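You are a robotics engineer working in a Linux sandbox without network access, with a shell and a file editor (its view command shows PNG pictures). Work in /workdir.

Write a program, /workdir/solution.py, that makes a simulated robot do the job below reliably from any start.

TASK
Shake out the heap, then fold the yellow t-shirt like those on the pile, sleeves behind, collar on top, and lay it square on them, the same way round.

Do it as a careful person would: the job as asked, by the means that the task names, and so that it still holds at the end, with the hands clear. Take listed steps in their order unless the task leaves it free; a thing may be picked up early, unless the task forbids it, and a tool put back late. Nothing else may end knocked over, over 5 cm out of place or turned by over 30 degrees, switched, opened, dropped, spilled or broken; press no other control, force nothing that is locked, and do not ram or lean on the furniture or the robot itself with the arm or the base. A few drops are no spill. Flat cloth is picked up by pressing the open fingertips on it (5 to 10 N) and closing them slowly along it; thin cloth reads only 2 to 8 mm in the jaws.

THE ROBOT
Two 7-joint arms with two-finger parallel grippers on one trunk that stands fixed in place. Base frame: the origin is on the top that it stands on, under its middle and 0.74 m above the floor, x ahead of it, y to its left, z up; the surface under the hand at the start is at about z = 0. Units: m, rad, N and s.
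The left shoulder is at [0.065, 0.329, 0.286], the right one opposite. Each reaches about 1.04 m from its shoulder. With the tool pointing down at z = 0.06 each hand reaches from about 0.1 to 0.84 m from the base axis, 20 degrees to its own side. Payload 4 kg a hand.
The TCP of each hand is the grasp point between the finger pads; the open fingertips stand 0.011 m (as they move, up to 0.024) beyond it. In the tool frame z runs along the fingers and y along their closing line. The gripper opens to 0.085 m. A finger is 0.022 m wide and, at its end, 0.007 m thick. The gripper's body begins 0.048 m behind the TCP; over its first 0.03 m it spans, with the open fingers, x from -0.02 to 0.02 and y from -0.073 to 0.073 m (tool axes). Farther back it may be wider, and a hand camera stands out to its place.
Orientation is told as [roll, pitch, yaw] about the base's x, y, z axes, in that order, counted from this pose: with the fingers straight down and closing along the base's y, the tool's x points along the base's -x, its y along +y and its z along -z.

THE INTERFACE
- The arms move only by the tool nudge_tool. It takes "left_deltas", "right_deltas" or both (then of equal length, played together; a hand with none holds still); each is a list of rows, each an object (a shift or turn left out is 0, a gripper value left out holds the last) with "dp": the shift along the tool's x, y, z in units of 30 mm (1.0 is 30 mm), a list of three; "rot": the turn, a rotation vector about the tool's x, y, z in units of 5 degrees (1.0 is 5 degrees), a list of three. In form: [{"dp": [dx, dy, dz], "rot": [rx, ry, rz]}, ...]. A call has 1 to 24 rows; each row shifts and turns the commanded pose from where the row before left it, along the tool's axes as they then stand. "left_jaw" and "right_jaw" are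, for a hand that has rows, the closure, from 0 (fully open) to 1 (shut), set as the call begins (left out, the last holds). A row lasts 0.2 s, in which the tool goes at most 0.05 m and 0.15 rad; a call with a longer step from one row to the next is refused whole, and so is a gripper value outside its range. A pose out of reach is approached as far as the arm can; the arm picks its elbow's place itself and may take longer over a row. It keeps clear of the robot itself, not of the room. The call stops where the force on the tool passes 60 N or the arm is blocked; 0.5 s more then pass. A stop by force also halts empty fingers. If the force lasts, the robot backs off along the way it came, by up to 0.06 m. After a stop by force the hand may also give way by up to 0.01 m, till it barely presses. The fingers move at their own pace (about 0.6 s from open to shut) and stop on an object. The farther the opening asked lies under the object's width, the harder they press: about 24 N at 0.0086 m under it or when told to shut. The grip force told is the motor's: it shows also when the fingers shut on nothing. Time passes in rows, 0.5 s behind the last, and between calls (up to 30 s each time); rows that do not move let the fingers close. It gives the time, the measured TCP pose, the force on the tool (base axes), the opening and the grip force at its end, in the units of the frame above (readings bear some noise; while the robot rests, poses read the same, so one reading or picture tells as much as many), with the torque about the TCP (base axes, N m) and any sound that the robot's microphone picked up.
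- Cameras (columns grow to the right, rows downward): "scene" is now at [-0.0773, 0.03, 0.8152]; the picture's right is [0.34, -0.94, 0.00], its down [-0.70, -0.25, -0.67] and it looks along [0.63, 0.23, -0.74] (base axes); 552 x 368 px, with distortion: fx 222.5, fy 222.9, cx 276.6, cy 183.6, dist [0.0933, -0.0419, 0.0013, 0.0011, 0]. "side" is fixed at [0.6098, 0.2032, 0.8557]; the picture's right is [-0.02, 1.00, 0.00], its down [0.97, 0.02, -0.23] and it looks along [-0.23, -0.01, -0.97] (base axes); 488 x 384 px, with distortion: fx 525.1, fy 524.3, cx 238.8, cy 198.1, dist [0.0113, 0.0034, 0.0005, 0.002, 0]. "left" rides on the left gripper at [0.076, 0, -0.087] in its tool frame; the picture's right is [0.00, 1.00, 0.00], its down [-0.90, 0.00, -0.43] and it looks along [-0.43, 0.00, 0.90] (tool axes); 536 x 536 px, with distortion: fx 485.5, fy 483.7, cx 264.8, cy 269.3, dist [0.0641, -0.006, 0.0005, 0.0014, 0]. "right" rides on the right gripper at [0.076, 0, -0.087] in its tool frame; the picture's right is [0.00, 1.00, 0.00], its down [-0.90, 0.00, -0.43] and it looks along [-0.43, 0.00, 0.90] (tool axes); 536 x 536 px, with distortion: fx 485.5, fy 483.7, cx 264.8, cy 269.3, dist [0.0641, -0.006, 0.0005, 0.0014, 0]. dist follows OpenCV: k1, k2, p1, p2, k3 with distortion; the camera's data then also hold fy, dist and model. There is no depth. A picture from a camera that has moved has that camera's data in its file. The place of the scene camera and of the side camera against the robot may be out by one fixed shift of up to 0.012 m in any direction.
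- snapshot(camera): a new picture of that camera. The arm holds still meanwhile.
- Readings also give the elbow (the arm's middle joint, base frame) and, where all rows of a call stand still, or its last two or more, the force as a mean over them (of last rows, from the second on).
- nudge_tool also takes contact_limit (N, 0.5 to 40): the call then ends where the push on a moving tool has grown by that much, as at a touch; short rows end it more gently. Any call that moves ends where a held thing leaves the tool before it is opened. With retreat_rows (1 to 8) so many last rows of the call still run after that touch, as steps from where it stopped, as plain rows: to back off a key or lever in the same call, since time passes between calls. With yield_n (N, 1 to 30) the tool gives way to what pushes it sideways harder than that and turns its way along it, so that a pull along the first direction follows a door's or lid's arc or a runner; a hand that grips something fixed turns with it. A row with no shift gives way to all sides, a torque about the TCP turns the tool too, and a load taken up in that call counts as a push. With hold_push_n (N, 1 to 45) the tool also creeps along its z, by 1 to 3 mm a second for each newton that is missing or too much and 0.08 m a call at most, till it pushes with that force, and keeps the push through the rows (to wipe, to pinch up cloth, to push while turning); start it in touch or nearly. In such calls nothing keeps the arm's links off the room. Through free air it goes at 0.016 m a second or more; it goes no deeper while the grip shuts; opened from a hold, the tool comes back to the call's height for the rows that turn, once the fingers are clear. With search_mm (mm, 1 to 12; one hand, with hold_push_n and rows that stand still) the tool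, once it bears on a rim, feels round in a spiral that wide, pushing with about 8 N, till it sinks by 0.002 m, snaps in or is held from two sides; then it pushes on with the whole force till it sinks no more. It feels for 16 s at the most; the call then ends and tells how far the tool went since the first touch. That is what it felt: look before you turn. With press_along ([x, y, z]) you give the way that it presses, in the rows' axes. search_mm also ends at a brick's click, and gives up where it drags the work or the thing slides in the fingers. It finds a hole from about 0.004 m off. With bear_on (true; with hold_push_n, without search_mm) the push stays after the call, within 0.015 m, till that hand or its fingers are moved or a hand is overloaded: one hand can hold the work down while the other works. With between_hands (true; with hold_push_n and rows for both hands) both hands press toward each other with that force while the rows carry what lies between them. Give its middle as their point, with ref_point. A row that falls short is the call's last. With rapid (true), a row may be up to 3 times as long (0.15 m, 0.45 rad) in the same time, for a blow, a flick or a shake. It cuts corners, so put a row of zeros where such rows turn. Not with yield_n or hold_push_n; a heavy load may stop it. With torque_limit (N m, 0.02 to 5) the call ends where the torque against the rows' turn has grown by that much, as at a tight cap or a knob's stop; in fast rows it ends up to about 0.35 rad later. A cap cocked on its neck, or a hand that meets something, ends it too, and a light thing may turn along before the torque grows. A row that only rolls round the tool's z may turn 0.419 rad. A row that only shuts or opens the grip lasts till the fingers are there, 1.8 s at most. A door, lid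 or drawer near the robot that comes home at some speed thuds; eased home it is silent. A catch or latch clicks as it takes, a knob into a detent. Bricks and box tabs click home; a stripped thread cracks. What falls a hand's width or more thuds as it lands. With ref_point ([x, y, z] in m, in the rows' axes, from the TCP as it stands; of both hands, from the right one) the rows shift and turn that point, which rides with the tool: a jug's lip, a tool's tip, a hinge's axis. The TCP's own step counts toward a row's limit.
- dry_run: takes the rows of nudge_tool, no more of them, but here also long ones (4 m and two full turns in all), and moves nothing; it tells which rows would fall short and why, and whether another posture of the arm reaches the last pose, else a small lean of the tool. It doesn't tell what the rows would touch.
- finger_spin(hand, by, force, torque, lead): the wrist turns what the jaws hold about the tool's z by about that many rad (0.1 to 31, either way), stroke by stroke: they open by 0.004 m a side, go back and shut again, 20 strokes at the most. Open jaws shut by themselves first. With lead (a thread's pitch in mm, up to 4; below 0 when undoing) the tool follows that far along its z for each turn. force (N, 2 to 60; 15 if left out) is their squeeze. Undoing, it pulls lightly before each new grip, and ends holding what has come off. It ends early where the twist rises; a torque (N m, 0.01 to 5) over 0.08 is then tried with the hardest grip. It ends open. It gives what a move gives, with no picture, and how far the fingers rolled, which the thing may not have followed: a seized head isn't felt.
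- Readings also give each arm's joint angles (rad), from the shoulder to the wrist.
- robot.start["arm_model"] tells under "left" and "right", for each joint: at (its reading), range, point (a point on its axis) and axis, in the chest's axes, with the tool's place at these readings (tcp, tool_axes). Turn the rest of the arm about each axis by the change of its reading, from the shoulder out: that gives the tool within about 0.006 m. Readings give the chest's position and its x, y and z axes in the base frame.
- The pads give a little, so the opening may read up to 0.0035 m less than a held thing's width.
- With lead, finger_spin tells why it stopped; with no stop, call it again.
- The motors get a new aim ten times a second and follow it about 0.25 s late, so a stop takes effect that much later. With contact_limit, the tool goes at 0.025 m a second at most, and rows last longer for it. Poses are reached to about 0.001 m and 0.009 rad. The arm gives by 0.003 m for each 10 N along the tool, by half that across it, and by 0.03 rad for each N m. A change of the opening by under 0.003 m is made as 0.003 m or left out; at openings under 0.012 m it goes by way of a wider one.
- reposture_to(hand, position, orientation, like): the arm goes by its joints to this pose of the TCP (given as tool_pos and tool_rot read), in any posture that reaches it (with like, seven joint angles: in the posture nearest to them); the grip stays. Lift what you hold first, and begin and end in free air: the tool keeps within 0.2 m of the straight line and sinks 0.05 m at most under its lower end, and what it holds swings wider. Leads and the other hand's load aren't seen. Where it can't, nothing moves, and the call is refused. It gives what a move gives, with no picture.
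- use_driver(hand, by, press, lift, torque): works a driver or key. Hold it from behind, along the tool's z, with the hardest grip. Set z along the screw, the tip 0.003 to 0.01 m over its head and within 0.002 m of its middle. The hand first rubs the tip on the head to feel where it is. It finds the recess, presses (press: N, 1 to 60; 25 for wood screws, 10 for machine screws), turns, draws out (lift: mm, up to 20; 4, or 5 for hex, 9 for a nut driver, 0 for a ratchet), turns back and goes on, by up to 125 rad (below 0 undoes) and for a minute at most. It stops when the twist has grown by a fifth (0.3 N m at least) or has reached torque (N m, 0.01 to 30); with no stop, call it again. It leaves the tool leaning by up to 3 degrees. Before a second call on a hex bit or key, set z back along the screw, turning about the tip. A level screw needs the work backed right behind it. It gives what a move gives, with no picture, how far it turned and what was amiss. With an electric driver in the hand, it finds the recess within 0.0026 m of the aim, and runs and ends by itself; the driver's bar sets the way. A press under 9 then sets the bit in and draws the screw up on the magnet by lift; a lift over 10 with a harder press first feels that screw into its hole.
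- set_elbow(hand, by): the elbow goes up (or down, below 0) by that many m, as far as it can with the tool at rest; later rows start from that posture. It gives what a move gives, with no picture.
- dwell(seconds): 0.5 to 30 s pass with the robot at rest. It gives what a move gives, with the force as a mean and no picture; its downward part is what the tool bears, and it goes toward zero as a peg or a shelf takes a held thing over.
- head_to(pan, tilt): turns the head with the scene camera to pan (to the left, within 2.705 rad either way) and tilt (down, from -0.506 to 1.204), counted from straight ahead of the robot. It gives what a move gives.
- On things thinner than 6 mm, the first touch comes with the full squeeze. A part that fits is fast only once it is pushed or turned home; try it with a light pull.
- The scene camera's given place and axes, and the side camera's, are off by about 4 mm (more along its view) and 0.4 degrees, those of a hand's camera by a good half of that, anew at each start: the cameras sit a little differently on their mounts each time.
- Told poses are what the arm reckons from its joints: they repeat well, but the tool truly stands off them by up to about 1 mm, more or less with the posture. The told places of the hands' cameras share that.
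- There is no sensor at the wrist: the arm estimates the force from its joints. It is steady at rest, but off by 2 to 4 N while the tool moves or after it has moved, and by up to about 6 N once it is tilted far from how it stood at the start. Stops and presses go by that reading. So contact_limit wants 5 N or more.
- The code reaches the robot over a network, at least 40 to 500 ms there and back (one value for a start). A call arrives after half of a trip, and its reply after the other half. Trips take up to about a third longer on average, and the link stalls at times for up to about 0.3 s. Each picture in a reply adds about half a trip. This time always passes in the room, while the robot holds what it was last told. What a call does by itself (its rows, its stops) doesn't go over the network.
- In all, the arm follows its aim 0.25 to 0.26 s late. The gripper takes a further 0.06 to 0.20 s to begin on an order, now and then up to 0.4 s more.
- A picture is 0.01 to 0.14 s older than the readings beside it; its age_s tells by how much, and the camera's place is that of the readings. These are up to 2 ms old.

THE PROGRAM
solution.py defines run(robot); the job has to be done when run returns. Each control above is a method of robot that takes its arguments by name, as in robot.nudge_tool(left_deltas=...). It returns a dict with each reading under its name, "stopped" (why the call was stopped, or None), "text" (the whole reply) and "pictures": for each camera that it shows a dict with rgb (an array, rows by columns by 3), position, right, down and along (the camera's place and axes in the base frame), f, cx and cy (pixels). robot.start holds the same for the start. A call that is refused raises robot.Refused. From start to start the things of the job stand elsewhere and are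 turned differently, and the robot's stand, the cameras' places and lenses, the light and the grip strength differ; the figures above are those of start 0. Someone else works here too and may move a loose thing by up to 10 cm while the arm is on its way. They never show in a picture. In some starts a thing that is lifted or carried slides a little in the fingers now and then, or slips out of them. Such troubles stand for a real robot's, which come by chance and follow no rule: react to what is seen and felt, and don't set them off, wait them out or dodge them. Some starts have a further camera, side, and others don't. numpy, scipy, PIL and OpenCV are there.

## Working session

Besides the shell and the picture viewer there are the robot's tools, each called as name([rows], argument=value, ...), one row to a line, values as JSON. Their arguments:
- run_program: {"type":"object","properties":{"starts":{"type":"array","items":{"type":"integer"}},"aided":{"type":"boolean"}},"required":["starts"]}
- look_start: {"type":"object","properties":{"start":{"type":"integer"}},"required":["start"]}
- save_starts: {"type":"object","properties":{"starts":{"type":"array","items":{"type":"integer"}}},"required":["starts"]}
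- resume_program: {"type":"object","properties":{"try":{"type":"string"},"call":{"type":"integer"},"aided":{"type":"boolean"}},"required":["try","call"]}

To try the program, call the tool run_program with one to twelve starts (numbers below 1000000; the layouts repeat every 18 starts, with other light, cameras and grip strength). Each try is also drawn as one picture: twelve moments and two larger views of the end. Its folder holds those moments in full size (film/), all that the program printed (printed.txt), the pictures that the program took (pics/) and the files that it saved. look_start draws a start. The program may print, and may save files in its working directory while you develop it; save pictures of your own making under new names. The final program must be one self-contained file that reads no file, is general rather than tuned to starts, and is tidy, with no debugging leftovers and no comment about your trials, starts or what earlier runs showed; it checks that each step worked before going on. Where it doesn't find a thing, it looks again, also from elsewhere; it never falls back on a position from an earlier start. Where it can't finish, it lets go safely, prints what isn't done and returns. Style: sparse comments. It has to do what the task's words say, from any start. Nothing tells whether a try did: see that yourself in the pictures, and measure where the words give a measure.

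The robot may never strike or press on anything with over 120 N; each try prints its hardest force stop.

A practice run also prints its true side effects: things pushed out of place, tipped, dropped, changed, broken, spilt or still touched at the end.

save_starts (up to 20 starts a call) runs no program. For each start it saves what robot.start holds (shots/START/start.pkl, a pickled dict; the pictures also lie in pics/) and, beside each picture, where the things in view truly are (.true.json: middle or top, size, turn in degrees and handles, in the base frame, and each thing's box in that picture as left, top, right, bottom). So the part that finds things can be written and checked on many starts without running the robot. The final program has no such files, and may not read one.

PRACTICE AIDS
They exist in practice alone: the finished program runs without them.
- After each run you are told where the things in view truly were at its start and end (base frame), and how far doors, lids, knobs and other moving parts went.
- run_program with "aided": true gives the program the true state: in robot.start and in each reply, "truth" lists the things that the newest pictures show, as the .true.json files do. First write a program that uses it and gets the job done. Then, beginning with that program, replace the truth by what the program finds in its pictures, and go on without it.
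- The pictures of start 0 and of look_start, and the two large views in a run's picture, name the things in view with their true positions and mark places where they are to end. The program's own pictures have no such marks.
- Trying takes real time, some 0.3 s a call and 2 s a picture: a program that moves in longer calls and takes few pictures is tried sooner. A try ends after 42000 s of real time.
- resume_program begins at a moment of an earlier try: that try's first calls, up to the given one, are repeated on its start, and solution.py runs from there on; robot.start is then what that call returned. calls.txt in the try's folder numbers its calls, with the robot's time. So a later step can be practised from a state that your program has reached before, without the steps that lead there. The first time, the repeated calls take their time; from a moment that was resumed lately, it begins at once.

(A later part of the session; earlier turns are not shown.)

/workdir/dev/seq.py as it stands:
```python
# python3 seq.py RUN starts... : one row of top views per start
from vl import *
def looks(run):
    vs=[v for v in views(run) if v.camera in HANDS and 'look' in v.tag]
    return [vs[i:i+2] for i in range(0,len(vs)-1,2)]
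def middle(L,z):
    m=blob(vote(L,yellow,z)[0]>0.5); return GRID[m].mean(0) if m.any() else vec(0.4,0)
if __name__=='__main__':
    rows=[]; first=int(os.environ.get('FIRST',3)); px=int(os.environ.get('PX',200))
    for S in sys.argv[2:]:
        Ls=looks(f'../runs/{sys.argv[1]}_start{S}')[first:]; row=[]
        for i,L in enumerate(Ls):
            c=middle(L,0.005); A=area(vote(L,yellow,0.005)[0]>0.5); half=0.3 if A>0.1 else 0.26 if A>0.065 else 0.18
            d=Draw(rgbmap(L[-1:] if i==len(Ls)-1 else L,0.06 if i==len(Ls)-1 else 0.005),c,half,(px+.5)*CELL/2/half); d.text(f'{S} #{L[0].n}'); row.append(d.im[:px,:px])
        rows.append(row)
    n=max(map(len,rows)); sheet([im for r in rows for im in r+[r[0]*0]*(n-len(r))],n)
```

```bash
cd /workdir/dev; cat src/5_job.py
```

```text
UPRIGHT = (0.0, 0.0)
PATIENCE = 750                    # s after which nothing is begun anew
ALL_LAYERS = 0.0057               # the least opening with the whole packet in the jaws
SIDE_RELEASE = (0.2, (0.024, 0.009))
HEM_HEIGHT = 0.011
CROSS_RELEASE = (0.1, (0.04, 0.004))
CROSS_HEIGHT = 0.015
STRETCH = 0.004                   # how far each hand draws a held edge outward, to keep it straight


class Hands:
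    """Looking, pinching and carrying."""

    def __init__(self, robot):
        self.robot, self.arms = robot, Arms(robot)
        self.room = self.cloth = self.pile = self.line = self.collar = None
        self.yaws = {}

    def view(self, camera):
        reply = self.robot.snapshot(camera=camera)
        return View(camera, reply['pictures'][camera], self.arms.last)

    def look(self, left, right=None, height=0.58, aside=0.1):
        targets = {'left': left, 'right': left if right is None else right}
        poses = choose({h: look_options(h, targets[h], height, aside) for h in HANDS}, 0.06)[0]
        self.arms.travel(poses, {h: FULL for h in HANDS})
        self.arms.unwind(0.5)
        self.arms.settle({})
        return [self.view(h) for h in HANDS]

    def survey(self):
        """Looks over the table, from more places while the shirt or the pile is missing."""
        views = []
        for x, left, right in ((0.35, 0.42, -0.15), (0.55, 0.15, -0.45), (0.22, 0.55, 0.0)):
            views += self.look(vec(x, left), vec(x, right)) + [self.view('scene')]
            try:
                self.room = self.room or Room(views)
                self.cloth = Cloth(views, grown(self.room.top, 0.03))
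                self.room.update(views, self.cloth)
                if self.pile is None or not (self.cloth.mask & self.pile.mask).any():
                    self.pile = Pile(views, 0.05)
                return
            except Trouble as trouble:
                missing = trouble
        raise missing

    def see_pile(self):
        for _ in range(3):
            near = self.pile.middle
            try:
                self.pile = Pile(self.look(near, height=0.5, aside=0.2))
            except Trouble:
                self.survey()
                continue
            if norm(self.pile.middle - near) < 0.04:
                return
        raise Trouble('the pile is not in sight')

    def see_cloth(self, near=None, z=0.003):
        near = self.cloth.middle if near is None else near
        for _ in range(3):
            views = self.look(near)
            try:
                self.cloth = Cloth(views, grown(self.room.top, 0.03), z)
            except Trouble:
                self.survey()
            else:
                self.room.update(views, self.cloth)
                if self.cloth.whole:
                    return
            near = self.cloth.middle

    def misfit(self, camera, mask, colour, z, margin, within):
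        """The area on which a new picture shows bare table where a thing was, or its colour beside it."""
        *hsv, seen = self.view(camera).on(z)
        rim = grown(mask, margin) & grown(~mask, margin)
        return area(seen & within & ~rim & np.where(mask, green(*hsv), colour(*hsv)))

    def level(self, point):
        """The height of what the cloth rests on."""
        return self.pile.top if sample(grown(self.pile.mask, 0.01), point) else 0.0

    def pinch(self, grips, gap=0.028, later=None, hover=0.08, scoop=0.08):
        """Takes the cloth at its edge; a grip is the point on the edge, the way inward and the slack in that way."""
        arms, options = self.arms, {}
        crowded, off_pile = grown(self.room.things, 0.012), grown(~self.pile.mask, 0.008)
        level = {h: self.level(edge + inward * gap) for h, (edge, inward, _) in grips.items()}
        for h, (edge, inward, slack) in grips.items():
            edges = edge + inward * np.arange(0, 0.031 if level[h] else 0.016, 0.005)[:, None]
            bad = sample(off_pile, edges + inward * gap) if level[h] else sample(crowded, edges - inward * 0.007)
            q, cost = pinch_options(h, edges[-1 if bad.all() else bad.argmin()] + inward * (gap - 0.003), inward, slack,
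                                    later[h] if later else (), 0.0 if level[h] else scoop, gap)
            options[h] = self.room.weigh(h, (shifted(q, level[h] * 1.1), cost))
        low = choose(options, 0.02, lift=hover)[0]
        above = {h: shifted(low[h], hover) if h in low else parked(h) for h in HANDS}
        arms.travel(above, {h: gap for h in low})
        if arms.wound_up(1.3):
            arms.move([{h: shifted(above[h], 0.1) for h in low}])
            arms.unwind(1.3)
            arms.move([above])
        arms.raise_elbows()
        for h in low:
            near = (norm(GRID - grips[h][0], axis=-1) < 0.07) & (self.cloth.mask | ~self.room.things)
            if self.misfit(h, self.cloth.mask, yellow, level[h] + 0.006, 0.012, near) > 0.0018:
                raise Missed('the shirt has been moved')
        arms.move([{h: shifted(low[h], dz) for h in low} for dz in (0.014, 0.002)], [0.04, 0.006])
        arms.call([{h: shifted(arms.aim[h], 0, k * slide(low[h][3], grips[h][1], gap)) for h in low}
                   for k in [0] * (8 if any(level.values()) else 3) + [0.5, 1]], hold_push_n=7)
        arms.call([{h: shifted(arms.aim[h], 0.0001 * k) for h in low} for k in (1, 2, 3, 4)], {h: 0.0 for h in low})
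        self.yaws, self.collar = {h: low[h][3] for h in low}, None
        if not self.holding():
            self.let_go(np.zeros(2), gap)
            raise Missed('a pinch came up empty')
        if len(low) == 2:
            self.line = unit(self.tip('left') - self.tip('right'))

    def holding(self, least=0.0006):
        return all(least < self.arms.opening(h) < 0.025 for h in self.yaws)

    def tip(self, h):
        return fingertips(self.arms.aim[h])[:2]

    def held(self):
        """The middle between the hands, and their span."""
        return (self.tip('left') + self.tip('right')) / 2, norm(self.tip('left') - self.tip('right'))

    def poses(self, targets, before=None):
        """Poses of the holding hands; a target is a point for the fingertips, the turn since the pinch and a lean."""
        before = before or self.arms.aim
        return choose({h: self.room.weigh(h, carry_options(h, point, self.yaws[h] + turn, lean, before[h]))
                       for h, (point, turn, lean) in targets.items()}, 0.02, before=before)[0]

    def route(self, stops):
        """Stages for both hands on one edge; a stop is its middle, the line to the left hand, span, height and lean."""
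        stages, before = [], None
        for middle, line, span, z, lean in stops:
            before = self.poses({h: (vec(*(middle + SIDE[h] * line * span / 2), z), swing(self.line, line), lean)
                                 for h in HANDS}, before)
            stages.append(before)
        return stages

    def turning(self, start, end, line, span, z):
        """Stops that carry the hanging shirt from start to end and turn it to the line."""
        now = self.tip('left') - self.tip('right')
        turn = swing(now, line)
        steps = max(abs(turn) / 0.5, norm(end - start) / 0.2)
        return [(start + (end - start) * k, heading(bearing(now) + turn * k), span, z, UPRIGHT)
                for k in np.linspace(0, 1, 2 + int(steps))]

    def fold_over(self, ends, way, lean, sweep):
        """Takes the held edge over in an arc, along the way, to each hand's end; after an early slip it goes back."""
        starts, pinched = {h: vec(*self.tip(h), 0) for h in ends}, {h: self.arms.aim[h] for h in ends}

        def target(h, k):
            ahead, rise = (1 - math.cos(k * math.pi)) / 2, 0.42 * math.sin(k * math.pi)
            point = starts[h] + (ends[h] - starts[h]) * vec(ahead, ahead, k) + UP * rise * norm(ends[h] - starts[h])
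            # The fold mirrors the cloth in the jaws, so a hand that pinched askew turns as far the other way.
            turn = -wrap(2 * (self.yaws[h] - bearing(perp(way)))) * ahead
            return point, turn, pinched[h][4:] @ heading(self.yaws[h]) * heading(self.yaws[h] + turn) - way * lean * k * k

        stages = []
        for k in np.arange(1, 7) / 6:
            stages.append(self.poses({h: target(h, k) for h in ends}, stages[-1] if stages else None))
        try:
            self.arms.move(stages, 0.035, holding=True)
        except Slipped:
            if all(norm(self.tip(h) - starts[h][:2]) < 3 * norm(self.tip(h) - ends[h][:2]) for h in ends):
                self.arms.move([{h: shifted(q, 0.006) for h, q in pinched.items()}], 0.035)
                self.let_go(-way)
                raise Missed('the shirt slipped out of a hand') from None
            self.arms.move(stages[-1:], 0.035)
        self.let_go(way, sweep=sweep)

    def let_go(self, away, gap=0.03, sweep=(0.018, 0.013)):
        """Opens, and draws the fingers away and up by the sweep, so that the held edge falls flat."""
        aims = {h: self.arms.aim[h] for h in self.yaws}
        dips = {h: 0.002 + gap / 2 * abs(axes(q)[2, 1]) for h, q in aims.items()}
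        stages = [{h: shifted(q, dips[h] * k + dz, away * d) for h, q in aims.items()}
                  for k, d, dz in ((0.4, 0, 0), (0.8, 0, 0), (1, 0.002, 0), (1, sweep[0] / 2, sweep[1] / 2), (1, *sweep))]
        stages.append(self.poses({h: (fingertips(q) + vec(*away * 0.01, 0.055), q[3] - self.yaws[h], q[4:])
                                  for h, q in stages[-1].items()}, stages[-1]))
        self.yaws = {}
        with contextlib.suppress(OutOfReach):
            self.arms.move(stages, jaws={h: gap for h in aims})

    def put_down(self):
        """Lowers whatever the hands hold to where it last lay, and lets go."""
        if not self.yaws:
            return
        tips = np.array([fingertips(self.arms.aim[h]) for h in self.yaws])
        places = tips[:, :2] - tips[:, :2].mean(0) + self.cloth.middle
        for z in (tips[:, 2].max(), self.level(self.cloth.middle) + 0.04):
            with contextlib.suppress(Trouble):
                self.arms.move([self.poses({h: (vec(*place, z), 0, UPRIGHT) for h, place in zip(self.yaws, places)})], 0.035)
        with contextlib.suppress(Trouble):
            self.let_go(np.zeros(2), 0.05)


class Job(Hands):
    """The steps of the job."""

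    def __init__(self, robot):
        super().__init__(robot)
        self.frame = self.packet = None
        self.hem_half, self.hem_length = FOLD, LENGTH / 2

    def lay(self, grips, gap, hover, lay, frame, line):
        """Lifts the shirt by two points, shakes it, and draws it down into the frame, with the left hand along the line."""
        arms, span, hang = self.arms, lay.span, lay.hang
        end, way = frame.at(lay.held), frame.way * np.sign(LENGTH / 2 - lay.held)
        start, top = end - way * (hang + 0.035), hang + 0.045
        turn = swing(grips['left'][0] - grips['right'][0], line)
        self.pinch(grips, gap, later={h: [(p + SIDE[h] * line * span / 2, turn) for p in (start, end)] for h in HANDS},
                   hover=hover)
        middle, narrow = self.held()
        centre, aloft = self.cloth.middle, (start + end) / 2
        stops = [((2 * middle + centre) / 3, self.line, min(narrow, span), self.level(middle) + 0.13, UPRIGHT)]
        if narrow < span - 0.02:
            arms.move(self.route(stops + [(centre, self.line, narrow, top, UPRIGHT)]))
            apart = arms.rows(self.route([(centre, self.line, span, top, UPRIGHT)]), 0.03, 0.1)
            stops = []
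            if not arms.call(apart, contact_limit=9):
                span = max(narrow, self.held()[1] - 0.03)
        arms.move(self.route(stops + self.turning(centre, aloft, line, span, top)))
        arms.raise_elbows()
        shakes = [(aloft + way * d, line, span, top, UPRIGHT) for d in (0.05, -0.05, 0.05, -0.05, 0.05, 0)]
        arms.move(self.route(shakes), 0.149, rapid=True)
        down = [(start, line, span, hang + 0.02, UPRIGHT), (start + way * 0.05, line, span, hang - 0.04, UPRIGHT),
                (end - way * 0.04, line, span, 0.03, -0.3 * way), (end, line, span, 0.005, -0.5 * way)]
        arms.move(self.route(down), [0.045, 0.045, 0.045, 0.02])
        self.let_go(way, sweep=(0.032, 0.002))
        self.frame = frame
        self.see_cloth(frame.at(hang / 2))

    def lay_out(self, grips, gap, lay):
        """Lays the shirt so that its hem can be taken next."""
        frame = self.room.place(lay, self.room.place(FROM_HEM))
        self.lay(grips, gap, 0.13, lay, frame, frame.across)

    def shake_out(self, again):
        """Lifts the shirt by two far tips; done again, one of them is the tip that hung lowest."""
        points = self.cloth.outline
        left, right = (over(norm(points - SHOULDER[h][:2], axis=1) - 0.82) for h in HANDS)
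        score = gaps(points, points) - 5 * (left[:, None] + right) - (points[:, None, 1] < points[:, 1])
        if again:
            low = points @ self.frame.way
            score += 2 * np.maximum(low[:, None], low)
        a, b = points[list(np.unravel_index(score.argmax(), score.shape))]
        self.lay_out({'left': (a, unit(b - a), 0.5), 'right': (b, unit(a - b), 0.5)}, 0.035, FROM_CUFFS)

    def lay_from_collar(self):
        """Lifts the shirt by its collar, so that folds fall open and the seams come back to the sides."""
        collar, self.collar = self.collar, None
        edges = [self.cloth.edge(collar.at(0.1, k * 0.056), collar.way, 0.15) for k in (1, -1)]
        if any(edge is None for edge in edges):
            raise Missed('the shirt has been moved')
        edges = min((edges, edges[::-1]), key=lambda e: self.room.pinch_cost(dict(zip(HANDS, e)), collar.way, (0.5, 0.5)))
        self.lay_out({h: (edge, -collar.way, 0.5) for h, edge in zip(HANDS, edges)}, 0.022, FROM_COLLAR)

    def lay_from_hem(self, hem, flip):
        """Lifts the shirt by its hem's corners and lays it flat, the other side up if asked; tells whether it could."""
        edges = {}
        for side in (1, -1):
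            corner = self.cloth.tip(hem.at(0, side * HALF), hem.way + side * hem.across, 0.05) - side * hem.across * 0.016
            edge = self.cloth.edge(corner - hem.way * 0.03, hem.way, 0.05)
            edges[side] = corner if edge is None else edge
        direct = -1 if flip else 1
        cost, side = min((8 * (k != direct) + self.room.pinch_cost({h: edges[k * SIDE[h]] for h in HANDS}, hem.way, (0.5, 0.5)), k)
                         for k in (1, -1))
        if cost > 30:
            return False
        frame = self.room.place(FROM_HEM, mirrored=side != direct)
        self.lay({h: (edges[side * SIDE[h]], -hem.way, 0.5) for h in HANDS}, 0.03, 0.08, FROM_HEM, frame, frame.across * side * direct)
        return True

    def spread(self):
        """Shakes the shirt out and gets it to lie flat on its front."""
        self.frame, done = None, []
        self.see_cloth(z=self.level(self.cloth.middle) + 0.003)
        for left in range(9, -1, -1):
            hem, score = find_hem(self.cloth, self.frame)
            opened_out = self.cloth.area > 0.11
            found = score > 0.75 and (opened_out or done[-1:] != ['hem'])
            if found:
                self.frame = hem.fitted(self.cloth)
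                face_up = self.cloth.motif > 0.0012 and self.frame.local(self.cloth.outline)[0].max() > 0.39
                if lies_flat(self.cloth, self.frame) and not face_up and self.frame.way[0] > -0.1:
                    return
                if done[-2:] == ['hem', 'hem']:
                    self.collar = self.frame.other_end()
            if not left or self.arms.last['time'] > PATIENCE:
                break
            try:
                if self.collar:
                    self.lay_from_collar()
                    done.append('collar')
                elif found and self.lay_from_hem(hem, face_up):
                    done.append('hem')
                else:
                    self.shake_out(done[-1:] == ['tips'])
                    done.append('tips')
            except Missed:
                self.see_cloth(z=self.level(self.cloth.middle) + 0.003)
        raise Trouble('the shirt would not lie flat')

    def refit(self, folded):
        self.see_cloth(self.frame.at(LENGTH / 2))
        self.frame = self.frame.fitted(self.cloth, folded)
        self.collar = self.frame.other_end()

    def attempt(self, step, look_again):
        """Does a step, which is told how often it has missed, with a fresh look after each miss."""
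        for misses in range(4):
            try:
                return step(misses)
            except Missed:
                look_again()
        raise Trouble('the shirt could not be pinched')

    def fold_in(self, side, half, parts):
        """Folds a side in to the half width; each hand's part is the s at which it pinches, and its slack."""
        frame, inward, ends = self.frame, -side * self.frame.across, {}
        self.pinch({h: (frame.at(s, side * frame.side(self.cloth, side, s)[0]), inward, slack) for h, (s, slack) in parts.items()})
        for h in parts:
            s, t = frame.local(self.tip(h))
            s, line, z = (min(s, 0.024), half - 0.003, HEM_HEIGHT) if s < 0.08 else (s, half + 0.009, 0.018)
            ends[h] = vec(*frame.at(s, t - side * 2 * max(side * t - line, 0.018)), z)
        self.fold_over(ends, inward, *SIDE_RELEASE)

    def fold_side(self, side, half):
        """Folds one side onto the back, by its hem corner and its sleeve; a hand that works alone takes the sleeve."""
        frame, inward = self.frame, -side * self.frame.across
        tip = self.cloth.tip(frame.at(0.36, side * SLEEVE), -inward - 0.6 * frame.way, 0.08)
        s = vec(0.021, np.clip(frame.local(tip)[0] - 0.022, 0.31, 0.37))
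        hands = self.room.share(frame.at(s, side * (frame.side(self.cloth, side, s) - 0.008)), inward)[1]
        self.fold_in(side, half, dict(zip(hands, zip(s, SIDE_SLACK))))

    def tuck_in(self, side, half):
        """Folds in what still sticks out on a folded side; tells whether there was anything."""
        frame, inward = self.frame, -side * self.frame.across
        s = np.arange(0.015, 0.39, 0.005)
        reach = np.convolve(frame.side(self.cloth, side, s), np.ones(3) / 3, 'same')
        if reach.max() < FOLD + 0.02:
            return False
        s = s[reach.argmax()]
        if s < 0.08:
            s = frame.local(self.cloth.tip(frame.at(s, side * reach.max()), frame.way - inward, 0.08))[0] + 0.021
        edge = frame.at(s, side * reach.max())
        hand = min(HANDS, key=lambda h: self.room.weigh(h, pinch_options(h, edge, inward, 0.3))[1].min())
        self.fold_in(side, half, {hand: (s, 0.3)})
        return True

    def fold_across(self):
        """Folds the collar end over onto the hem, holding the shoulders together with their flaps."""
        frame = self.frame
        if not lies_folded(self.cloth, frame, (1, -1)):
            raise Trouble('the sides did not fold straight')
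        self.hem_half = min(frame.side(self.cloth, k, vec(0.02, 0.035)).mean() for k in (1, -1))
        t = np.array([k * np.clip(frame.side(self.cloth, k, 0.385)[0] - 0.018, 0.06, 0.08) for k in (1, -1)])
        edges = frame.at(frame.ends(self.cloth, t)[1], t)
        self.pinch({h: (edge, frame.way, 0.3) for h, edge in zip(HANDS, edges)}, 0.04, scoop=0.11)
        places = {h: frame.local(self.tip(h)) for h in HANDS}
        self.fold_over({h: vec(*frame.at(LENGTH - 0.031 - s, t + SIDE[h] * STRETCH), CROSS_HEIGHT) for h, (s, t) in places.items()}, frame.way, *CROSS_RELEASE)

    def fold(self):
        """Folds both sides in, the second to match the first, and then the shirt in half."""
        folded, half = (), FOLD
        for side in (1, -1):
            self.attempt(lambda _: self.fold_side(side, half), lambda: self.refit(folded))
            folded += (side,)
            self.refit(folded)
            for _ in range(2):
                if not self.attempt(lambda _: self.tuck_in(side, half), lambda: self.refit(folded)):
                    break
                self.refit(folded)
            if not lies_folded(self.cloth, self.frame, folded):
                raise Trouble('a side did not fold straight')
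            half = (FOLD + np.median(self.frame.side(self.cloth, side, np.arange(0.2, 0.39, 0.02)))) / 2
        self.attempt(lambda _: self.fold_across(), lambda: self.refit(folded))

    def see_packet(self, near, way, slack):
        self.see_cloth(near, self.level(near) + 0.015)
        self.packet = Packet(self.cloth, way)
        self.collar = Frame(self.packet.middle + self.packet.way * self.packet.length / 2, self.packet.way)
        if not self.packet.like(self.pile, slack):
            raise Trouble('the folded shirt is not like those on the pile')

    def lay_packet(self, fold, way, hang, level):
        """Sets the hanging packet's fold down near its place and draws the collar end down along the way."""
        line, span, foot = perp(way), self.held()[1], fold + way * 0.016
        stops = self.turning(self.held()[0], foot, line, span, max(level, self.pile.top) + hang + 0.035)
        self.arms.move(self.route(stops), 0.035, holding=True)
        self.arms.raise_elbows()
        around = norm(GRID - self.pile.middle, axis=-1) < 0.3
        if level and any(self.misfit(h, self.pile.mask, blue, level, 0.025, around) > 0.0007 for h in (*HANDS, 'scene')):
            return False
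        stops = [(foot + way * k * hang * math.cos(a), line, span, level + z + k * hang * math.sin(a), -0.6 * math.cos(a) * way)
                 for a, k, z in ((1.54, 1, 0), (1.1, 0.93, 0.008), (0.7, 0.9, 0.008), (0.35, 0.91, 0.008))]
        stops.append((fold + way * (hang + 0.009), line, span + 2 * STRETCH, level + 0.013, -0.6 * way))
        self.arms.move(self.route(stops), 0.03)
        self.let_go(way, 0.04)
        return True

    def carry_packet(self, misses):
        """Takes the packet by all its layers at the collar end and lays it on the pile."""
        arms, pile, packet, frame = self.arms, self.pile, self.packet, self.packet.frame
        grip = np.clip(self.hem_half - 0.022 - 0.006 * misses, 0.056, GRIP)
        edges = frame.ends(self.cloth, vec(grip, -grip), -0.16)[0]
        inner = max(packet.length / 2 - self.hem_length, edges.max()) + 0.036
        gap = np.clip(inner - edges.min() + 0.003, 0.048, 0.07)
        turn = swing(frame.across, perp(pile.way))
        later = {h: [(pile.middle + pile.way * d + SIDE[h] * perp(pile.way) * grip, turn) for d in (-0.1, 0.1)] for h in HANDS}
        self.pinch({h: (frame.at(edges.min(), SIDE[h] * grip), -frame.way, 0.3) for h in HANDS}, gap, later, scoop=0.15)
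        if misses < 2 and not self.holding(ALL_LAYERS):
            self.let_go(frame.way, 0.04)
            raise Missed('a hand has not got all the layers')
        middle, span = self.held()
        s, t = frame.local(middle)
        hang, fold = packet.length / 2 - s, frame.at(packet.length / 2, t)
        arms.move(self.route([(fold + frame.way * 0.92 * hang * math.cos(a), self.line, span, 0.92 * hang * math.sin(a), UPRIGHT)
                              for a in (0.35, 0.7, 1.1)]), 0.035, holding=True)
        place = Frame(pile.middle, pile.way).at(max(packet.length, pile.length) / 2 - 0.002, t)
        if not self.lay_packet(place, pile.way, hang, pile.top):
            self.lay_packet(fold, -perp(self.line), hang, 0.0)
            raise Missed('the pile has been moved')

    def pat(self):
        """Presses the shirt on the pile flat."""
        arms, pile = self.arms, self.pile
        for s in (-0.06, 0.01):
            points = {h: vec(*Frame(pile.middle, pile.way).at(s, SIDE[h] * 0.056), pile.top + 0.015) for h in HANDS}
            low = choose({h: carry_options(h, points[h], arms.aim[h][3]) for h in HANDS}, 0.02, lift=0.055, before=arms.aim)[0]
            above = {h: shifted(low[h], 0.055) for h in HANDS}
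            arms.move([above, low], [0.045, 0.02], {h: 0.05 for h in HANDS})
            arms.call([dict(arms.aim)] * 4, hold_push_n=5)
            arms.move([above], 0.03)

    def stack(self):
        """Lays the packet on the pile and checks how it lies."""
        def look():
            self.see_pile()
            self.see_packet(self.frame.at(0.1), self.frame.way, 0.034)

        look()
        self.hem_length = self.frame.local(self.packet.middle)[0] + self.packet.length / 2
        self.attempt(self.carry_packet, look)
        with contextlib.suppress(OutOfReach):
            self.pat()
        self.see_packet(self.pile.middle, self.pile.way, 0.027)
        if np.abs(self.packet.beyond(self.pile)).max() > 0.026:
            raise Trouble('the folded shirt is not square on the pile')
```

```bash
cd /workdir/dev; cat src/6_run.py src/8_log.py x4.py mk.sh all.sh t1.py
```

```text
def run(robot):
    job = Job(robot)
    for tries_left in range(3, -1, -1):
        try:
            job.survey()
            job.spread()
            job.fold()
            job.stack()
            break
        except (Trouble, robot.Refused) as trouble:
            job.put_down()
            if not tries_left or job.arms.last['time'] > PATIENCE:
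                print(f'The yellow t-shirt is not folded and laid on the pile: {trouble}.')
                break
    with contextlib.suppress(Trouble, robot.Refused):
        job.arms.travel({h: parked(h) for h in HANDS})


# ---- dev only
import os, time
class Logged:
    def __init__(s, robot):
        s.r = robot; s.start = robot.start; s.Refused = robot.Refused; s.f = open('log.txt', 'w'); s.t0 = time.time(); s.n = 0; s.t = 0
    def note(s, *a):
        print('#', *a, file=s.f, flush=True)
    def __getattr__(s, name):
        def call(**kw):
            import traceback
            who = '/'.join(f.name for f in traceback.extract_stack()[:-1] if f.name not in ('run', 'call', 'move', '<module>', '<listcomp>', '<dictcomp>') and 'solution' in f.filename)
            s.n += 1
            try: l = getattr(s.r, name)(**kw)
            except s.Refused as e:
                print(s.n, name, 'REFUSED', e, file=s.f, flush=True); raise
            s.t = l.get('time', s.t)
            if name == 'snapshot':
                for t in l.get('truth') or []:
                    if 'yellow' in t['name']:
                        s.truth = t
                        if getattr(s, 'told', None) != t.get('own_corners'): print('   truth', t.get('centre'), t.get('own_corners'), t.get('neck'), t.get('lies_open'), t.get('top_z'), 'C', t.get('corners'), file=s.f, flush=True)
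                        s.told = t.get('own_corners')
                print(f"{s.n} snap {kw['camera']}", file=s.f, flush=True)
                return l
            known = ('time', 'left_', 'right_', 'chest', 'head pan', 'left joints allow', 'right joints allow', 'stops so far')
            extra = [x for x in l['text'].split('\n') if not x.startswith(known)]
            print(f"{s.n} [{s.t:.1f}|{time.time()-s.t0:.0f}] {name[:5]} {who} {len(kw.get('left_deltas') or kw.get('right_deltas') or [])}", *extra, file=s.f)
            for h in HANDS:
                if h + '_tool_pos' not in l: continue
                R = Rotation.from_euler('xyz', l[h + '_tool_rot']).as_matrix() @ DOWN
                q = to_pose(h, vec(*l[h + '_tool_pos']), R, l[h + '_joint angles'][6])
                print(f"      {h[0]} {l[h+'_tool_pos']} {np.degrees(q[3:]).round().astype(int).tolist()} F{l[h+'_force']} w{l[h+'_grip_width']} q{np.round(l[h+'_joint angles'],2).tolist()}", file=s.f, flush=True)
            return l
        return call
START = int(os.getcwd().split('start')[-1].split('_')[0]) if 'start' in os.getcwd() else 0


def fr(f): return '%s %.1f'%(f.hem.round(3),math.degrees(bearing(f.way)))
Job0,run0=Job,run
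class Dev(Job0):
    def note(s,*a): s.robot.note(*a)
    def lay(s,grips,gap,hover,lay,frame,line):
        s.note('lay span %.2f to'%lay.span,fr(frame)); Job0.lay(s,grips,gap,hover,lay,frame,line)
    def see_cloth(s,*a,**k):
        Job0.see_cloth(s,*a,**k); C=s.cloth
        if not s.__dict__.get('flat'):
            hem,score=find_hem(C,s.frame); s.note('cloth area %.3f motif %.0f whole %s hem %.2f'%(C.area,C.motif*1e4,C.whole,score),*((fr(hem.fitted(C)),lies_flat(C,hem.fitted(C))) if hem else ()))
    def spread(s):
        s.flat=False; Job0.spread(s); s.flat=True
    def refit(s,folded):
        Job0.refit(s,folded); f=s.frame; S=np.arange(0.02,0.41,0.04)
        s.note('frame',fr(f),'sides',*[(f.side(s.cloth,k,S)*1000).round().astype(int) for k in (1,-1)],'ends',*(f.ends(s.cloth,np.linspace(-.066,.066,3))*1000).round().astype(int))
    def see_pile(s):
        Job0.see_pile(s); P=s.pile; s.note('pile',P.middle.round(4),'%.1f top %.3f size %.3f %.3f'%(math.degrees(bearing(P.way)),P.top,P.length,P.width))
    def see_packet(s,*a):
        try: Job0.see_packet(s,*a)
        finally:
            P=s.packet
            if P: s.note('packet',P.middle.round(4),'%.1f size %.3f %.3f fill %.2f motif %.0f'%(math.degrees(bearing(P.way)),P.length,P.width,P.fill,s.cloth.motif*1e4),'beyond',(P.beyond(s.pile)*1000).round().astype(int).tolist() if norm(P.middle-s.pile.middle)<0.1 else '')
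    def pinch(s,*a,**k):
        try: Job0.pinch(s,*a,**k)
        except Missed as e: s.note('missed',e); raise
    def misfit(s,*a):
        r=Job0.misfit(s,*a)
        if r>0.0003: s.note('misfit',a[0],'%.0f'%(r*1e4))
        return r
    def attempt(s,step,again):
        def logged(n):
            try: return step(n)
            except Missed as e: s.note('attempt missed',e); raise
        return Job0.attempt(s,logged,again)
    def put_down(s):
        import sys; s.note('TROUBLE',repr(sys.exc_info()[1])); s.view('scene'); Job0.put_down(s)
        if s.__dict__.get('again'): raise StopIteration
        s.again=True
    def fold(s):
        if s.__dict__.get('again'): s.note('FLAT AGAIN'); raise StopIteration
        Job0.fold(s)
    def stack(s):
        Job0.stack(s); s.note('DONE')
        if REDO: raise Trouble('forced')
    def fold_in(s,side,half,parts):
        if len(parts)==1 and HEM_FIRST and not s.__dict__.get('first') and side==1 and list(parts.values())[0][0]>0.25:
            parts={h:(0.021,0.3) for h in parts}
        if side==1: s.first=True
        s.note('fold_in',side,'%.3f'%half,{h:round(float(p[0]),3) for h,p in parts.items()}); Job0.fold_in(s,side,half,parts)
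Job=Dev; REDO=False; PATIENCE=300
HEM_FIRST=START in (288,302)
if START in (284,302,300): ONE_HANDED=2.0
def run(robot):
    try: run0(Logged(robot))
    except StopIteration: pass
cat /workdir/dev/src/[1-8]*.py /workdir/dev/$1 > /workdir/solution.py
export OMP_NUM_THREADS=1 OPENBLAS_NUM_THREADS=1; python3 t1.py 0 1 2 3 4 5 6 7 8 > /tmp/a.txt 2>&1 & python3 t1.py 9 10 11 12 13 14 15 16 17 > /tmp/b.txt 2>&1; wait; cat /tmp/a.txt /tmp/b.txt
import sys,os,time; sys.path.insert(0,'/workdir'); sys.path.insert(0,'/workdir/dev')
import importlib, fake, world
for S in map(int,sys.argv[1:]):
    d=f'/tmp/f_start{S}'; os.makedirs(d,exist_ok=True); os.chdir(d); t0=time.time()
    import solution as m; importlib.reload(m)
    W=world.World(S,m); world.hook(m,W); f=fake.Fake(S,m,W)
    m.run(f); print(S,'layout',S%18,'sim %.0f s, cpu %.0f s'%(f.t,time.time()-t0),'unwinds',os.popen('grep -c look/unwind log.txt; grep -c pinch/unwind log.txt; grep -c raise_elbows log.txt; grep -c -E "DONE|AGAIN" log.txt').read().split(),('\n'+os.popen('grep -E "WARN|REFUSED|TROUBLE|missed" log.txt | grep -v forced | cut -c1-150').read()).rstrip())
```

```bash
cd /workdir/dev; cat fake.py world.py p5.py ends.py; ls; ls ../runs | tail -30
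```

```text
# joint-level stand-in for catching programming errors before a real try
import pickle,json,numpy as np,math,os,sys
from scipy.spatial.transform import Rotation as Rot
from kin import Arm
import lay
DOWN=np.diag([-1.,1,-1]); H=('left','right')
class Refused(Exception): pass
class Fake:
    Refused=Refused
    def __init__(s,S,mod,world=None):
        s.start=pickle.load(open(f'/workdir/shots/{S%18}/start.pkl','rb')); s.m=mod
        s.start['truth']=list(lay.truth(S%18).values())
        s.arm={h:Arm(s.start['arm_model'][h],np.array(s.start['chest position'])) for h in H}
        s.q={h:np.array(s.start[h+'_joint angles']) for h in H}; s.w={h:0.085 for h in H}; s.F={h:0 for h in H}
        s.aim={h:s.arm[h].fk(s.q[h])[:2] for h in H}; s.t=0; s.world=world
    def ik(s,h,q,p,R,like=None,n=25):
        a=s.arm[h]; q=q.copy()
        for i in range(n):
            t,S,P,A=a.fk(q); e=np.r_[p-t,Rot.from_matrix(R@S.T).as_rotvec()*0.3]
            if np.abs(e).max()<2e-4 and (like is None or i>n-10): break
            J=np.r_[np.cross(A,t-P).T,A.T*0.3]
            free=np.ones(7)
            for _ in range(2):
                Jf=J*free; G=Jf.T@np.linalg.inv(Jf@Jf.T+1e-4*np.eye(6)); d=G@e
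                if like is not None and i<n-15: d+=(np.eye(7)-G@Jf)@(like-q)*0.5*free
                d*=min(1,0.25/np.abs(d).max())
                hit=(q+d<a.rng[:,0])|(q+d>a.rng[:,1])
                if not hit.any(): break
                free[hit]=0
            q=np.clip(q+d,a.rng[:,0],a.rng[:,1])
        t,S,_,_=a.fk(q)
        return q,np.linalg.norm(p-t),Rot.from_matrix(R@S.T).magnitude()
    def state(s,text='',stopped=None):
        st=dict(s.start,text=text,stopped=stopped,time=s.t); st.pop('pictures')
        for h in H:
            t,R,P,_=s.arm[h].fk(s.q[h])
            st[h+'_tool_pos']=t.round(4).tolist(); st[h+'_tool_rot']=Rot.from_matrix(R@DOWN).as_euler('xyz').round(4).tolist()
            st[h+'_joint angles']=s.q[h].tolist(); st[h+'_elbow']=P[3].tolist(); st[h+'_grip_width']=s.w[h]; st[h+'_force']=[0,0,s.F[h]]
        return st
    def tip(s,h):
        t,R,_,_=s.arm[h].fk(s.q[h]); return t+0.0237*R[:,2]
    def nudge_tool(s,**kw):
        m=s.m; text=''; lim=3 if kw.get('rapid') else 1
        hands=[h for h in H if kw.get(h+'_deltas')]; n=len(kw[hands[0]+'_deltas']); assert 1<=n<=24 and all(len(kw[h+'_deltas'])==n for h in hands)
        for h in hands:
            s.F[h]=7 if 'hold_push_n' in kw else 0
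            if h+'_jaw' in kw:
                assert 0<=kw[h+'_jaw']<=1; w=0.085*(1-kw[h+'_jaw'])
                if s.world: w=s.world.jaw(s,h,w)
                s.w[h]=w
        worst=1
        for i in range(n):
            short=False
            for h in hands:
                r=kw[h+'_deltas'][i]; p,R=s.aim[h]
                d=np.array(r.get('dp',[0,0,0]))*.03;w=np.radians(np.array(r.get('rot',[0,0,0]))*5)
                assert np.linalg.norm(d)<=.05*lim and np.linalg.norm(w)<=.15*lim,(d,w)
                s.aim[h]=p+R@d,R@Rot.from_rotvec(w).as_matrix()
                s.q[h],ep,er=s.ik(h,s.q[h],*s.aim[h])
                if ep>0.006 or er>0.05: short=True; text+=f'\nWARN {h} hand out of reach row {i+1} {ep:.3f} {er:.2f}'
                if s.tip(h)[2]<-0.004 and s.w[h]<0.06: text+=f'\nWARN {h} under the table'
            st=s.state(); q=[m.to_pose(h,np.array(st[h+'_tool_pos']),s.arm[h].fk(s.q[h])[1],s.q[h][6]) for h in H]
            worst=min(worst,m.clearance(*q))
            if s.world: s.world.step(s)
            s.t+=0.2
            if short:
                for h in hands: s.aim[h]=s.arm[h].fk(s.q[h])[:2]
                break
        if worst<0.012: text+=f'\nWARN clearance {worst:.3f}'
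        s.t+=0.7
        return s.state(text)
    def reposture_to(s,hand,position,orientation,like):
        R=Rot.from_euler('xyz',orientation).as_matrix()@DOWN; like=np.array(like)
        q,ep,er=s.ik(hand,like,np.array(position),R,like,60)
        if ep>0.003: raise Refused('no')
        s.q[hand]=q; s.aim[hand]=(np.array(position),R); s.t+=2; return s.state()
    def snapshot(s,camera):
        p=dict(s.start['pictures'][camera])
        if camera in H:
            t,R,_,_=s.arm[camera].fk(s.q[camera])
            p.update(position=t+R@[0.076,0,-0.087],right=R[:,1],down=R@[-0.903,0,-0.43],along=R@[-0.43,0,0.903])
        if s.world: p['rgb']=s.world.render(p)
        return dict(s.state(),pictures={camera:p})
    def set_elbow(s,hand,by):
        like=s.q[hand].copy(); like[2]=0; q,ep,er=s.ik(hand,s.q[hand],*s.aim[hand],like,60)
        if ep<0.003: s.q[hand]=q
        s.t+=2; return s.state()
    def head_to(s,pan,tilt): return s.state()
    def dwell(s,seconds): return s.state()
# scripted paper world: the outline follows what the job means to do
import numpy as np,cv2,math,pickle,lay,json
class World:
    def __init__(s,S,m):
        s.motif=False; s.m=m; T=lay.truth(S%18); s.T=T; st=pickle.load(open(f'/workdir/shots/{S%18}/start.pkl','rb'))
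        vs=[m.View(c,p,st) for c,p in st['pictures'].items()]; s.table=m.outline(m.find_table(vs))[::5]
        b=T['folded blue t-shirt']; s.pc=np.array(b['centre'][:2]); s.pu=m.heading(math.radians(b['yaw']+90))
        tw=T['purple towel']['centre'][:2] if 'purple towel' in T else {2:(0.82,-0.25),16:(0.598,0.273)}[S%18]
        s.towel=np.array(tw)+np.array([[1,1],[1,-1],[-1,-1],[-1,1]])*[0.1,0.115]
        y=T['yellow t-shirt']; c=np.array(y['own_corners'])[2:,:2]; a=m.unit(c[1]-c[0]); n=m.perp(a); mid=c.mean(0); n=n*np.sign(n@(np.array(y['neck'][:2])-mid))
        s.cloth=mid+np.array([(-.122,0),(-.07,.08),(.05,.09),(.122,0),(.06,-.08),(-.05,-.07)])@np.array([a,n]); s.z=0.002
    def shape(s,frame,left,right=None):
        right=right or left; s.cloth=frame.at(*np.array(left+[(a,-b) for a,b in right[::-1]]).T)
    def jaw(s,f,h,w): return max(w,0.008 if s.motif else 0.003)
    def step(s,f): pass
    def render(s,p):
        m=s.m; im=np.zeros_like(p['rgb']); im[:]=(90,55,35)
        def fill(P,z,col):
            P=np.concatenate([np.linspace(a,b,12) for a,b in zip(P,np.roll(P,-1,0))]); X=np.c_[P,0*P[:,0]+z]
            q=dict(p); d=X-q['position']; dep=np.maximum(d@q['along'],0.05); x=d@q['right']/dep; y=d@q['down']/dep
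            k=1+q['dist'][0]*np.minimum(x*x+y*y,1)+q['dist'][1]*np.minimum(x*x+y*y,1)**2
            cv2.fillPoly(im,[np.int32(np.c_[x*k*q['f']+q['cx'],y*k*q['fy']+q['cy']]*16)],col,shift=4)
        R=np.array([s.pu,m.perp(s.pu)]); sq=np.array([[1,1],[1,-1],[-1,-1],[-1,1]])
        fill(s.table,0,(130,190,150)); fill(s.towel,0.01,(110,50,120)); fill(s.pc+(sq*[.135,.11])@R,0.01,(220,190,140))
        fill(s.pc+np.array([(.1,.09),(.109,.05),(.095,0),(.109,-.05),(.1,-.09),(-.109,-.09),(-.109,.09)])@R,0.044,(70,120,180))
        fill(s.cloth,s.z,(220,175,40))
        if s.motif: fill(s.cloth.mean(0)+sq*0.03,s.z,(200,50,30))
        return im
FLAT=[(0,.158),(.26,.166),(.27,.205),(.366,.21),(.394,.137),(.426,.064),(.436,.054),(.421,0.001)]
STRIP=[(0,.094),(.412,.094),(.426,.064),(.436,.054),(.421,0.001)]
def hook(m,W):
    J=m.Dev if hasattr(m,'Dev') else m.Job; W.done=set()
    lay0,fold0,go0=J.lay,J.fold_over,J.let_go
    def lay_(s,grips,gap,hover,lay,frame,line):
        W.next=(lay,frame); lay0(s,grips,gap,hover,lay,frame,line)
    def fold_(s,ends,way,*a,**k):
        fold0(s,ends,way,*a,**k)
        if abs(way@W.f.way)>0.8: W.motif=True; W.shape(W.f,[(-.002,.001),(-.015,.054),(0,.094),(.205,.094)])
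        else:
            k=-np.sign(way@W.f.across); W.n=getattr(W,'n',0)+len(ends)
            if W.n%2==0: W.done.add(k); W.shape(W.f,*[STRIP if k in W.done else FLAT for k in (1,-1)])
            else:
                part=[(0,.158),(.1,.14),(.3,.094)]+STRIP[1:] if W.f.local(list(ends.values())[0][:2])[0]>0.2 else [(0,.094)]+FLAT[1:]
                W.shape(W.f,*[part if j==k else STRIP if j in W.done else FLAT for j in (1,-1)])
    def go_(s,away,*a,**k):
        tips=[m.fingertips(s.arms.aim[h]) for h in s.yaws]; go0(s,away,*a,**k)
        if getattr(W,'next',None):
            lay,W.f=W.next; W.next=None; W.z=0.002; W.motif=False; W.done=set()
            W.shape(W.f,[(0,.158),(.2,.165),(.28,.21),(.32,.2)] if lay.hang<0.35 else FLAT if lay.span>0.2 else [(0,.15),(.3,.16),(.39,.13),(.42,.06)])
        elif tips[0][2]>0.045: W.shape(m.Frame(W.pc+W.pu*0.096,W.pu),[(-.002,.001),(-.015,.054),(0,.094),(.205,.094)]); W.z=0.055
    J.lay,J.fold_over,J.let_go=lay_,fold_,go_
# placement study on real surveys: attitudes of the pinches at the planned place
from seq import *
import pickle,time
RUNS={0:'012_start252',1:'012_start253',2:'012_start254',3:'012_start255',4:'012_start256',5:'009_start221',6:'012_start258',7:'012_start259',8:'012_start260',9:'012_start261',10:'012_start262',11:'012_start263',12:'009_start228',13:'011_start247',14:'012_start266',15:'011_start249',16:'011_start250',17:'011_start251'}
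def load(L):
    fn=f'/tmp/room{L}.pkl'
    if not os.path.exists(fn):
        vs=views('../runs/'+RUNS[L])[:3]; room=Room(vs); cloth=Cloth(vs,grown(room.top,0.03)); room.update(vs,cloth)
        pickle.dump((room.top,room.things,rgbmap(vs),Pile(vs,0.05).mask),open(fn,'wb'))
    room=Room.__new__(Room); room.top,room.things,rgb,room.pile=pickle.load(open(fn,'rb')); return room,rgb
def att(q,inward):
    c=perp(heading(q[3])); off=wrap(2*(bearing(c)-bearing(inward)))/2
    return '%3.0f/%3.0f'%(math.degrees(off),math.degrees(q[4:]@heading(q[3])))
if __name__=='__main__':
    ims=[]
    for L in map(int,sys.argv[1:]):
        room,rgb=load(L); t0=time.time(); f=room.place(FROM_HEM); out=["%.0fs"%(time.time()-t0)]
        for k in (1,-1):
            pts=[f.at(0.02,0.15*k),f.at(0.35,0.2*k)]; c,hands=room.share(pts,f.across)
            q=choose({h:room.weigh(h,pinch_options(h,p,f.across,sl)) for h,p,sl in zip(hands,pts,SIDE_SLACK)},lift=0.08)[0]
            out.append('%+d %s %4.1f '%(k,hands[0][0]+hands[1][0],c)+' '.join(att(q[h],f.across) for h in hands))
        for s in (0.43,):
            q,c=choose({h:room.weigh(h,pinch_options(h,f.at(s,SIDE[h]*0.07),f.way,0.3)) for h in HANDS},lift=0.08)
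            out.append('%4.1f '%c+' '.join(att(q[h],f.way) for h in HANDS))
        far=norm(f.at(0.02,0.135)-SHOULDER['right'][:2])
        print('L%2d'%L,f.hem.round(2),'%4.0f'%math.degrees(bearing(f.way)),'far %.2f over %3.0f |'%(far,area(polygon(f.at(*FROM_HEM.outline.T))&room.things)*1e4),' | '.join(out),flush=True)
        d=Draw(rgb,(0.4,0.05),0.5,0.57); d.line(f.at(*FROM_HEM.outline.T),(0,0,255)); d.text('L%d'%L); ims.append(d.im)
    sheet(ims,5)
# python3 ends.py RUN starts: flat, strip, packet on table, final(s)
from seq import *
px=int(os.environ.get('PX',280)); rows=[]
for S in sys.argv[2:]:
    run=f'../runs/{sys.argv[1]}_start{S}'; Ls=looks(run); log=open(run+'/log.txt').read().split('\n')
    def at(pat):
        out=[]; n=0
        for l in log:
            m=re.match(r'(\d+) ',l)
            if m: n=int(m[1])
            if re.search(pat,l): out.append(n)
        return out
    def look(n): return [L for L in Ls if L[0].n<=n][-1]
    P=np.array(lay.truth(int(S)%18)['folded blue t-shirt']['centre'][:2]); row=[]
    picks=[(at('^# fold_in')[:1],0.3,0.005),(at('fold_across/pinch')[:1],0.26,0.005),(at('^# packet')[:1],0.17,0.015),(at(r'^# packet.*beyond \[')[:1],0.17,0.062)]
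    for n,half,z in picks:
        if not n: row.append(np.zeros((px,px,3),np.uint8)); continue
        L=look(n[0])
        for V in ([L[:1],L[1:]] if z>0.05 else [L]):
            d=Draw(rgbmap(V,z),P if z>0.05 else middle(L,0.005),half,(px+.5)*CELL/2/half); d.text(f'{S} #{L[0].n}'); row.append(d.im[:px,:px])
    rows.append(row+[row[0]*0]*(5-len(row)))
sheet(sum(rows,[]),5)
all.sh
both.sh
c1.py
c2.py
e.py
ends.py
fake.py
geo.py
hg.py
hm.py
kin.py
lay.py
ld.py
lg.py
lib.py
load.txt
mk.sh
mont.py
mont0.py
mont1.py
o1.py
old
p1.py
p2.py
p3.py
p4.py
p5.py
p6.py
pw.py
rot.py
seq.py
sq.py
src
t1.py
t2.py
t3.py
t4.py
t5.py
t6.py
t7.py
t8.py
tr.py
v
v1.py
v2.py
v3.py
v4.py
v5.py
vl.py
world.py
x1.py
x2.py
x3.py
x4.py
011_start244
011_start245
011_start247
011_start249
011_start250
011_start251
012_start252
012_start253
012_start254
012_start255
012_start256
012_start258
012_start259
012_start260
012_start261
012_start262
012_start263
012_start266
013_start270
013_start273
013_start274
013_start278
013_start282
013_start283
013_start284
013_start286
013_start287
013_start288
013_start300
013_start302
```

```bash
cd /workdir/dev; PX=280 python3 ends.py 013 270 273 283 300 284; grep "^#" ../runs/013_start300/log.txt | cut -c1-220; cat seq.py
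```

```text
# cloth area 0.029 motif 0 whole True hem 0.00
# lay span 0.40 to [0.46 0.3 ] 0.0
# cloth area 0.101 motif 0 whole True hem 1.14 [0.487 0.288] -4.6 False
# lay span 0.28 to [0.62 0.09] -30.0
# cloth area 0.140 motif 0 whole True hem 1.15 [0.619 0.084] -30.1 True
# fold_in 1 0.094 {'left': 0.342}
# frame [0.621 0.082] -30.8 sides [159 144 127 108 101  95  93  90  89  84] [159 160 163 161 159 161 197 193 192 174] ends [0 0 2] [425 423 420]
# fold_in 1 0.094 {'left': 0.041}
# frame [0.622 0.079] -31.1 sides [95 96 97 97 94 94 93 89 88 86] [159 160 163 161 159 160 196 192 193 178] ends [ 0 -4 -5] [428 424 424]
# fold_in -1 0.092 {'right': 0.021, 'left': 0.345}
# frame [0.626 0.083] -30.1 sides [89 92 94 94 94 91 91 91 89 86] [92 92 93 93 93 90 90 90 90 88] ends [-1 -2 -6] [430 426 424]
# pile [ 0.3275 -0.0835] -18.4 top 0.057 size 0.215 0.183
# packet [0.5633 0.1233] -30.3 size 0.227 0.184 fill 0.90 motif 34 beyond 
# packet [ 0.3297 -0.0849] -18.4 size 0.215 0.185 fill 0.90 motif 34 beyond [[3, 1], [3, 2], [-3, 2], [-3, 1]]
# DONE
# python3 seq.py RUN starts... : one row of top views per start
from vl import *
def looks(run):
    vs=[v for v in views(run) if v.camera in HANDS and 'look' in v.tag]
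    return [vs[i:i+2] for i in range(0,len(vs)-1,2)]
def middle(L,z):
    m=blob(vote(L,yellow,z)[0]>0.5); return GRID[m].mean(0) if m.any() else vec(0.4,0)
if __name__=='__main__':
    rows=[]; first=int(os.environ.get('FIRST',3)); px=int(os.environ.get('PX',200))
    for S in sys.argv[2:]:
        Ls=looks(f'../runs/{sys.argv[1]}_start{S}')[first:]; row=[]
        for i,L in enumerate(Ls):
            c=middle(L,0.005); A=area(vote(L,yellow,0.005)[0]>0.5); half=0.3 if A>0.1 else 0.26 if A>0.065 else 0.18
            d=Draw(rgbmap(L[-1:] if i==len(Ls)-1 else L,0.06 if i==len(Ls)-1 else 0.005),c,half,(px+.5)*CELL/2/half); d.text(f'{S} #{L[0].n}'); row.append(d.im[:px,:px])
        rows.append(row)
    n=max(map(len,rows)); sheet([im for r in rows for im in r+[r[0]*0]*(n-len(r))],n)
```

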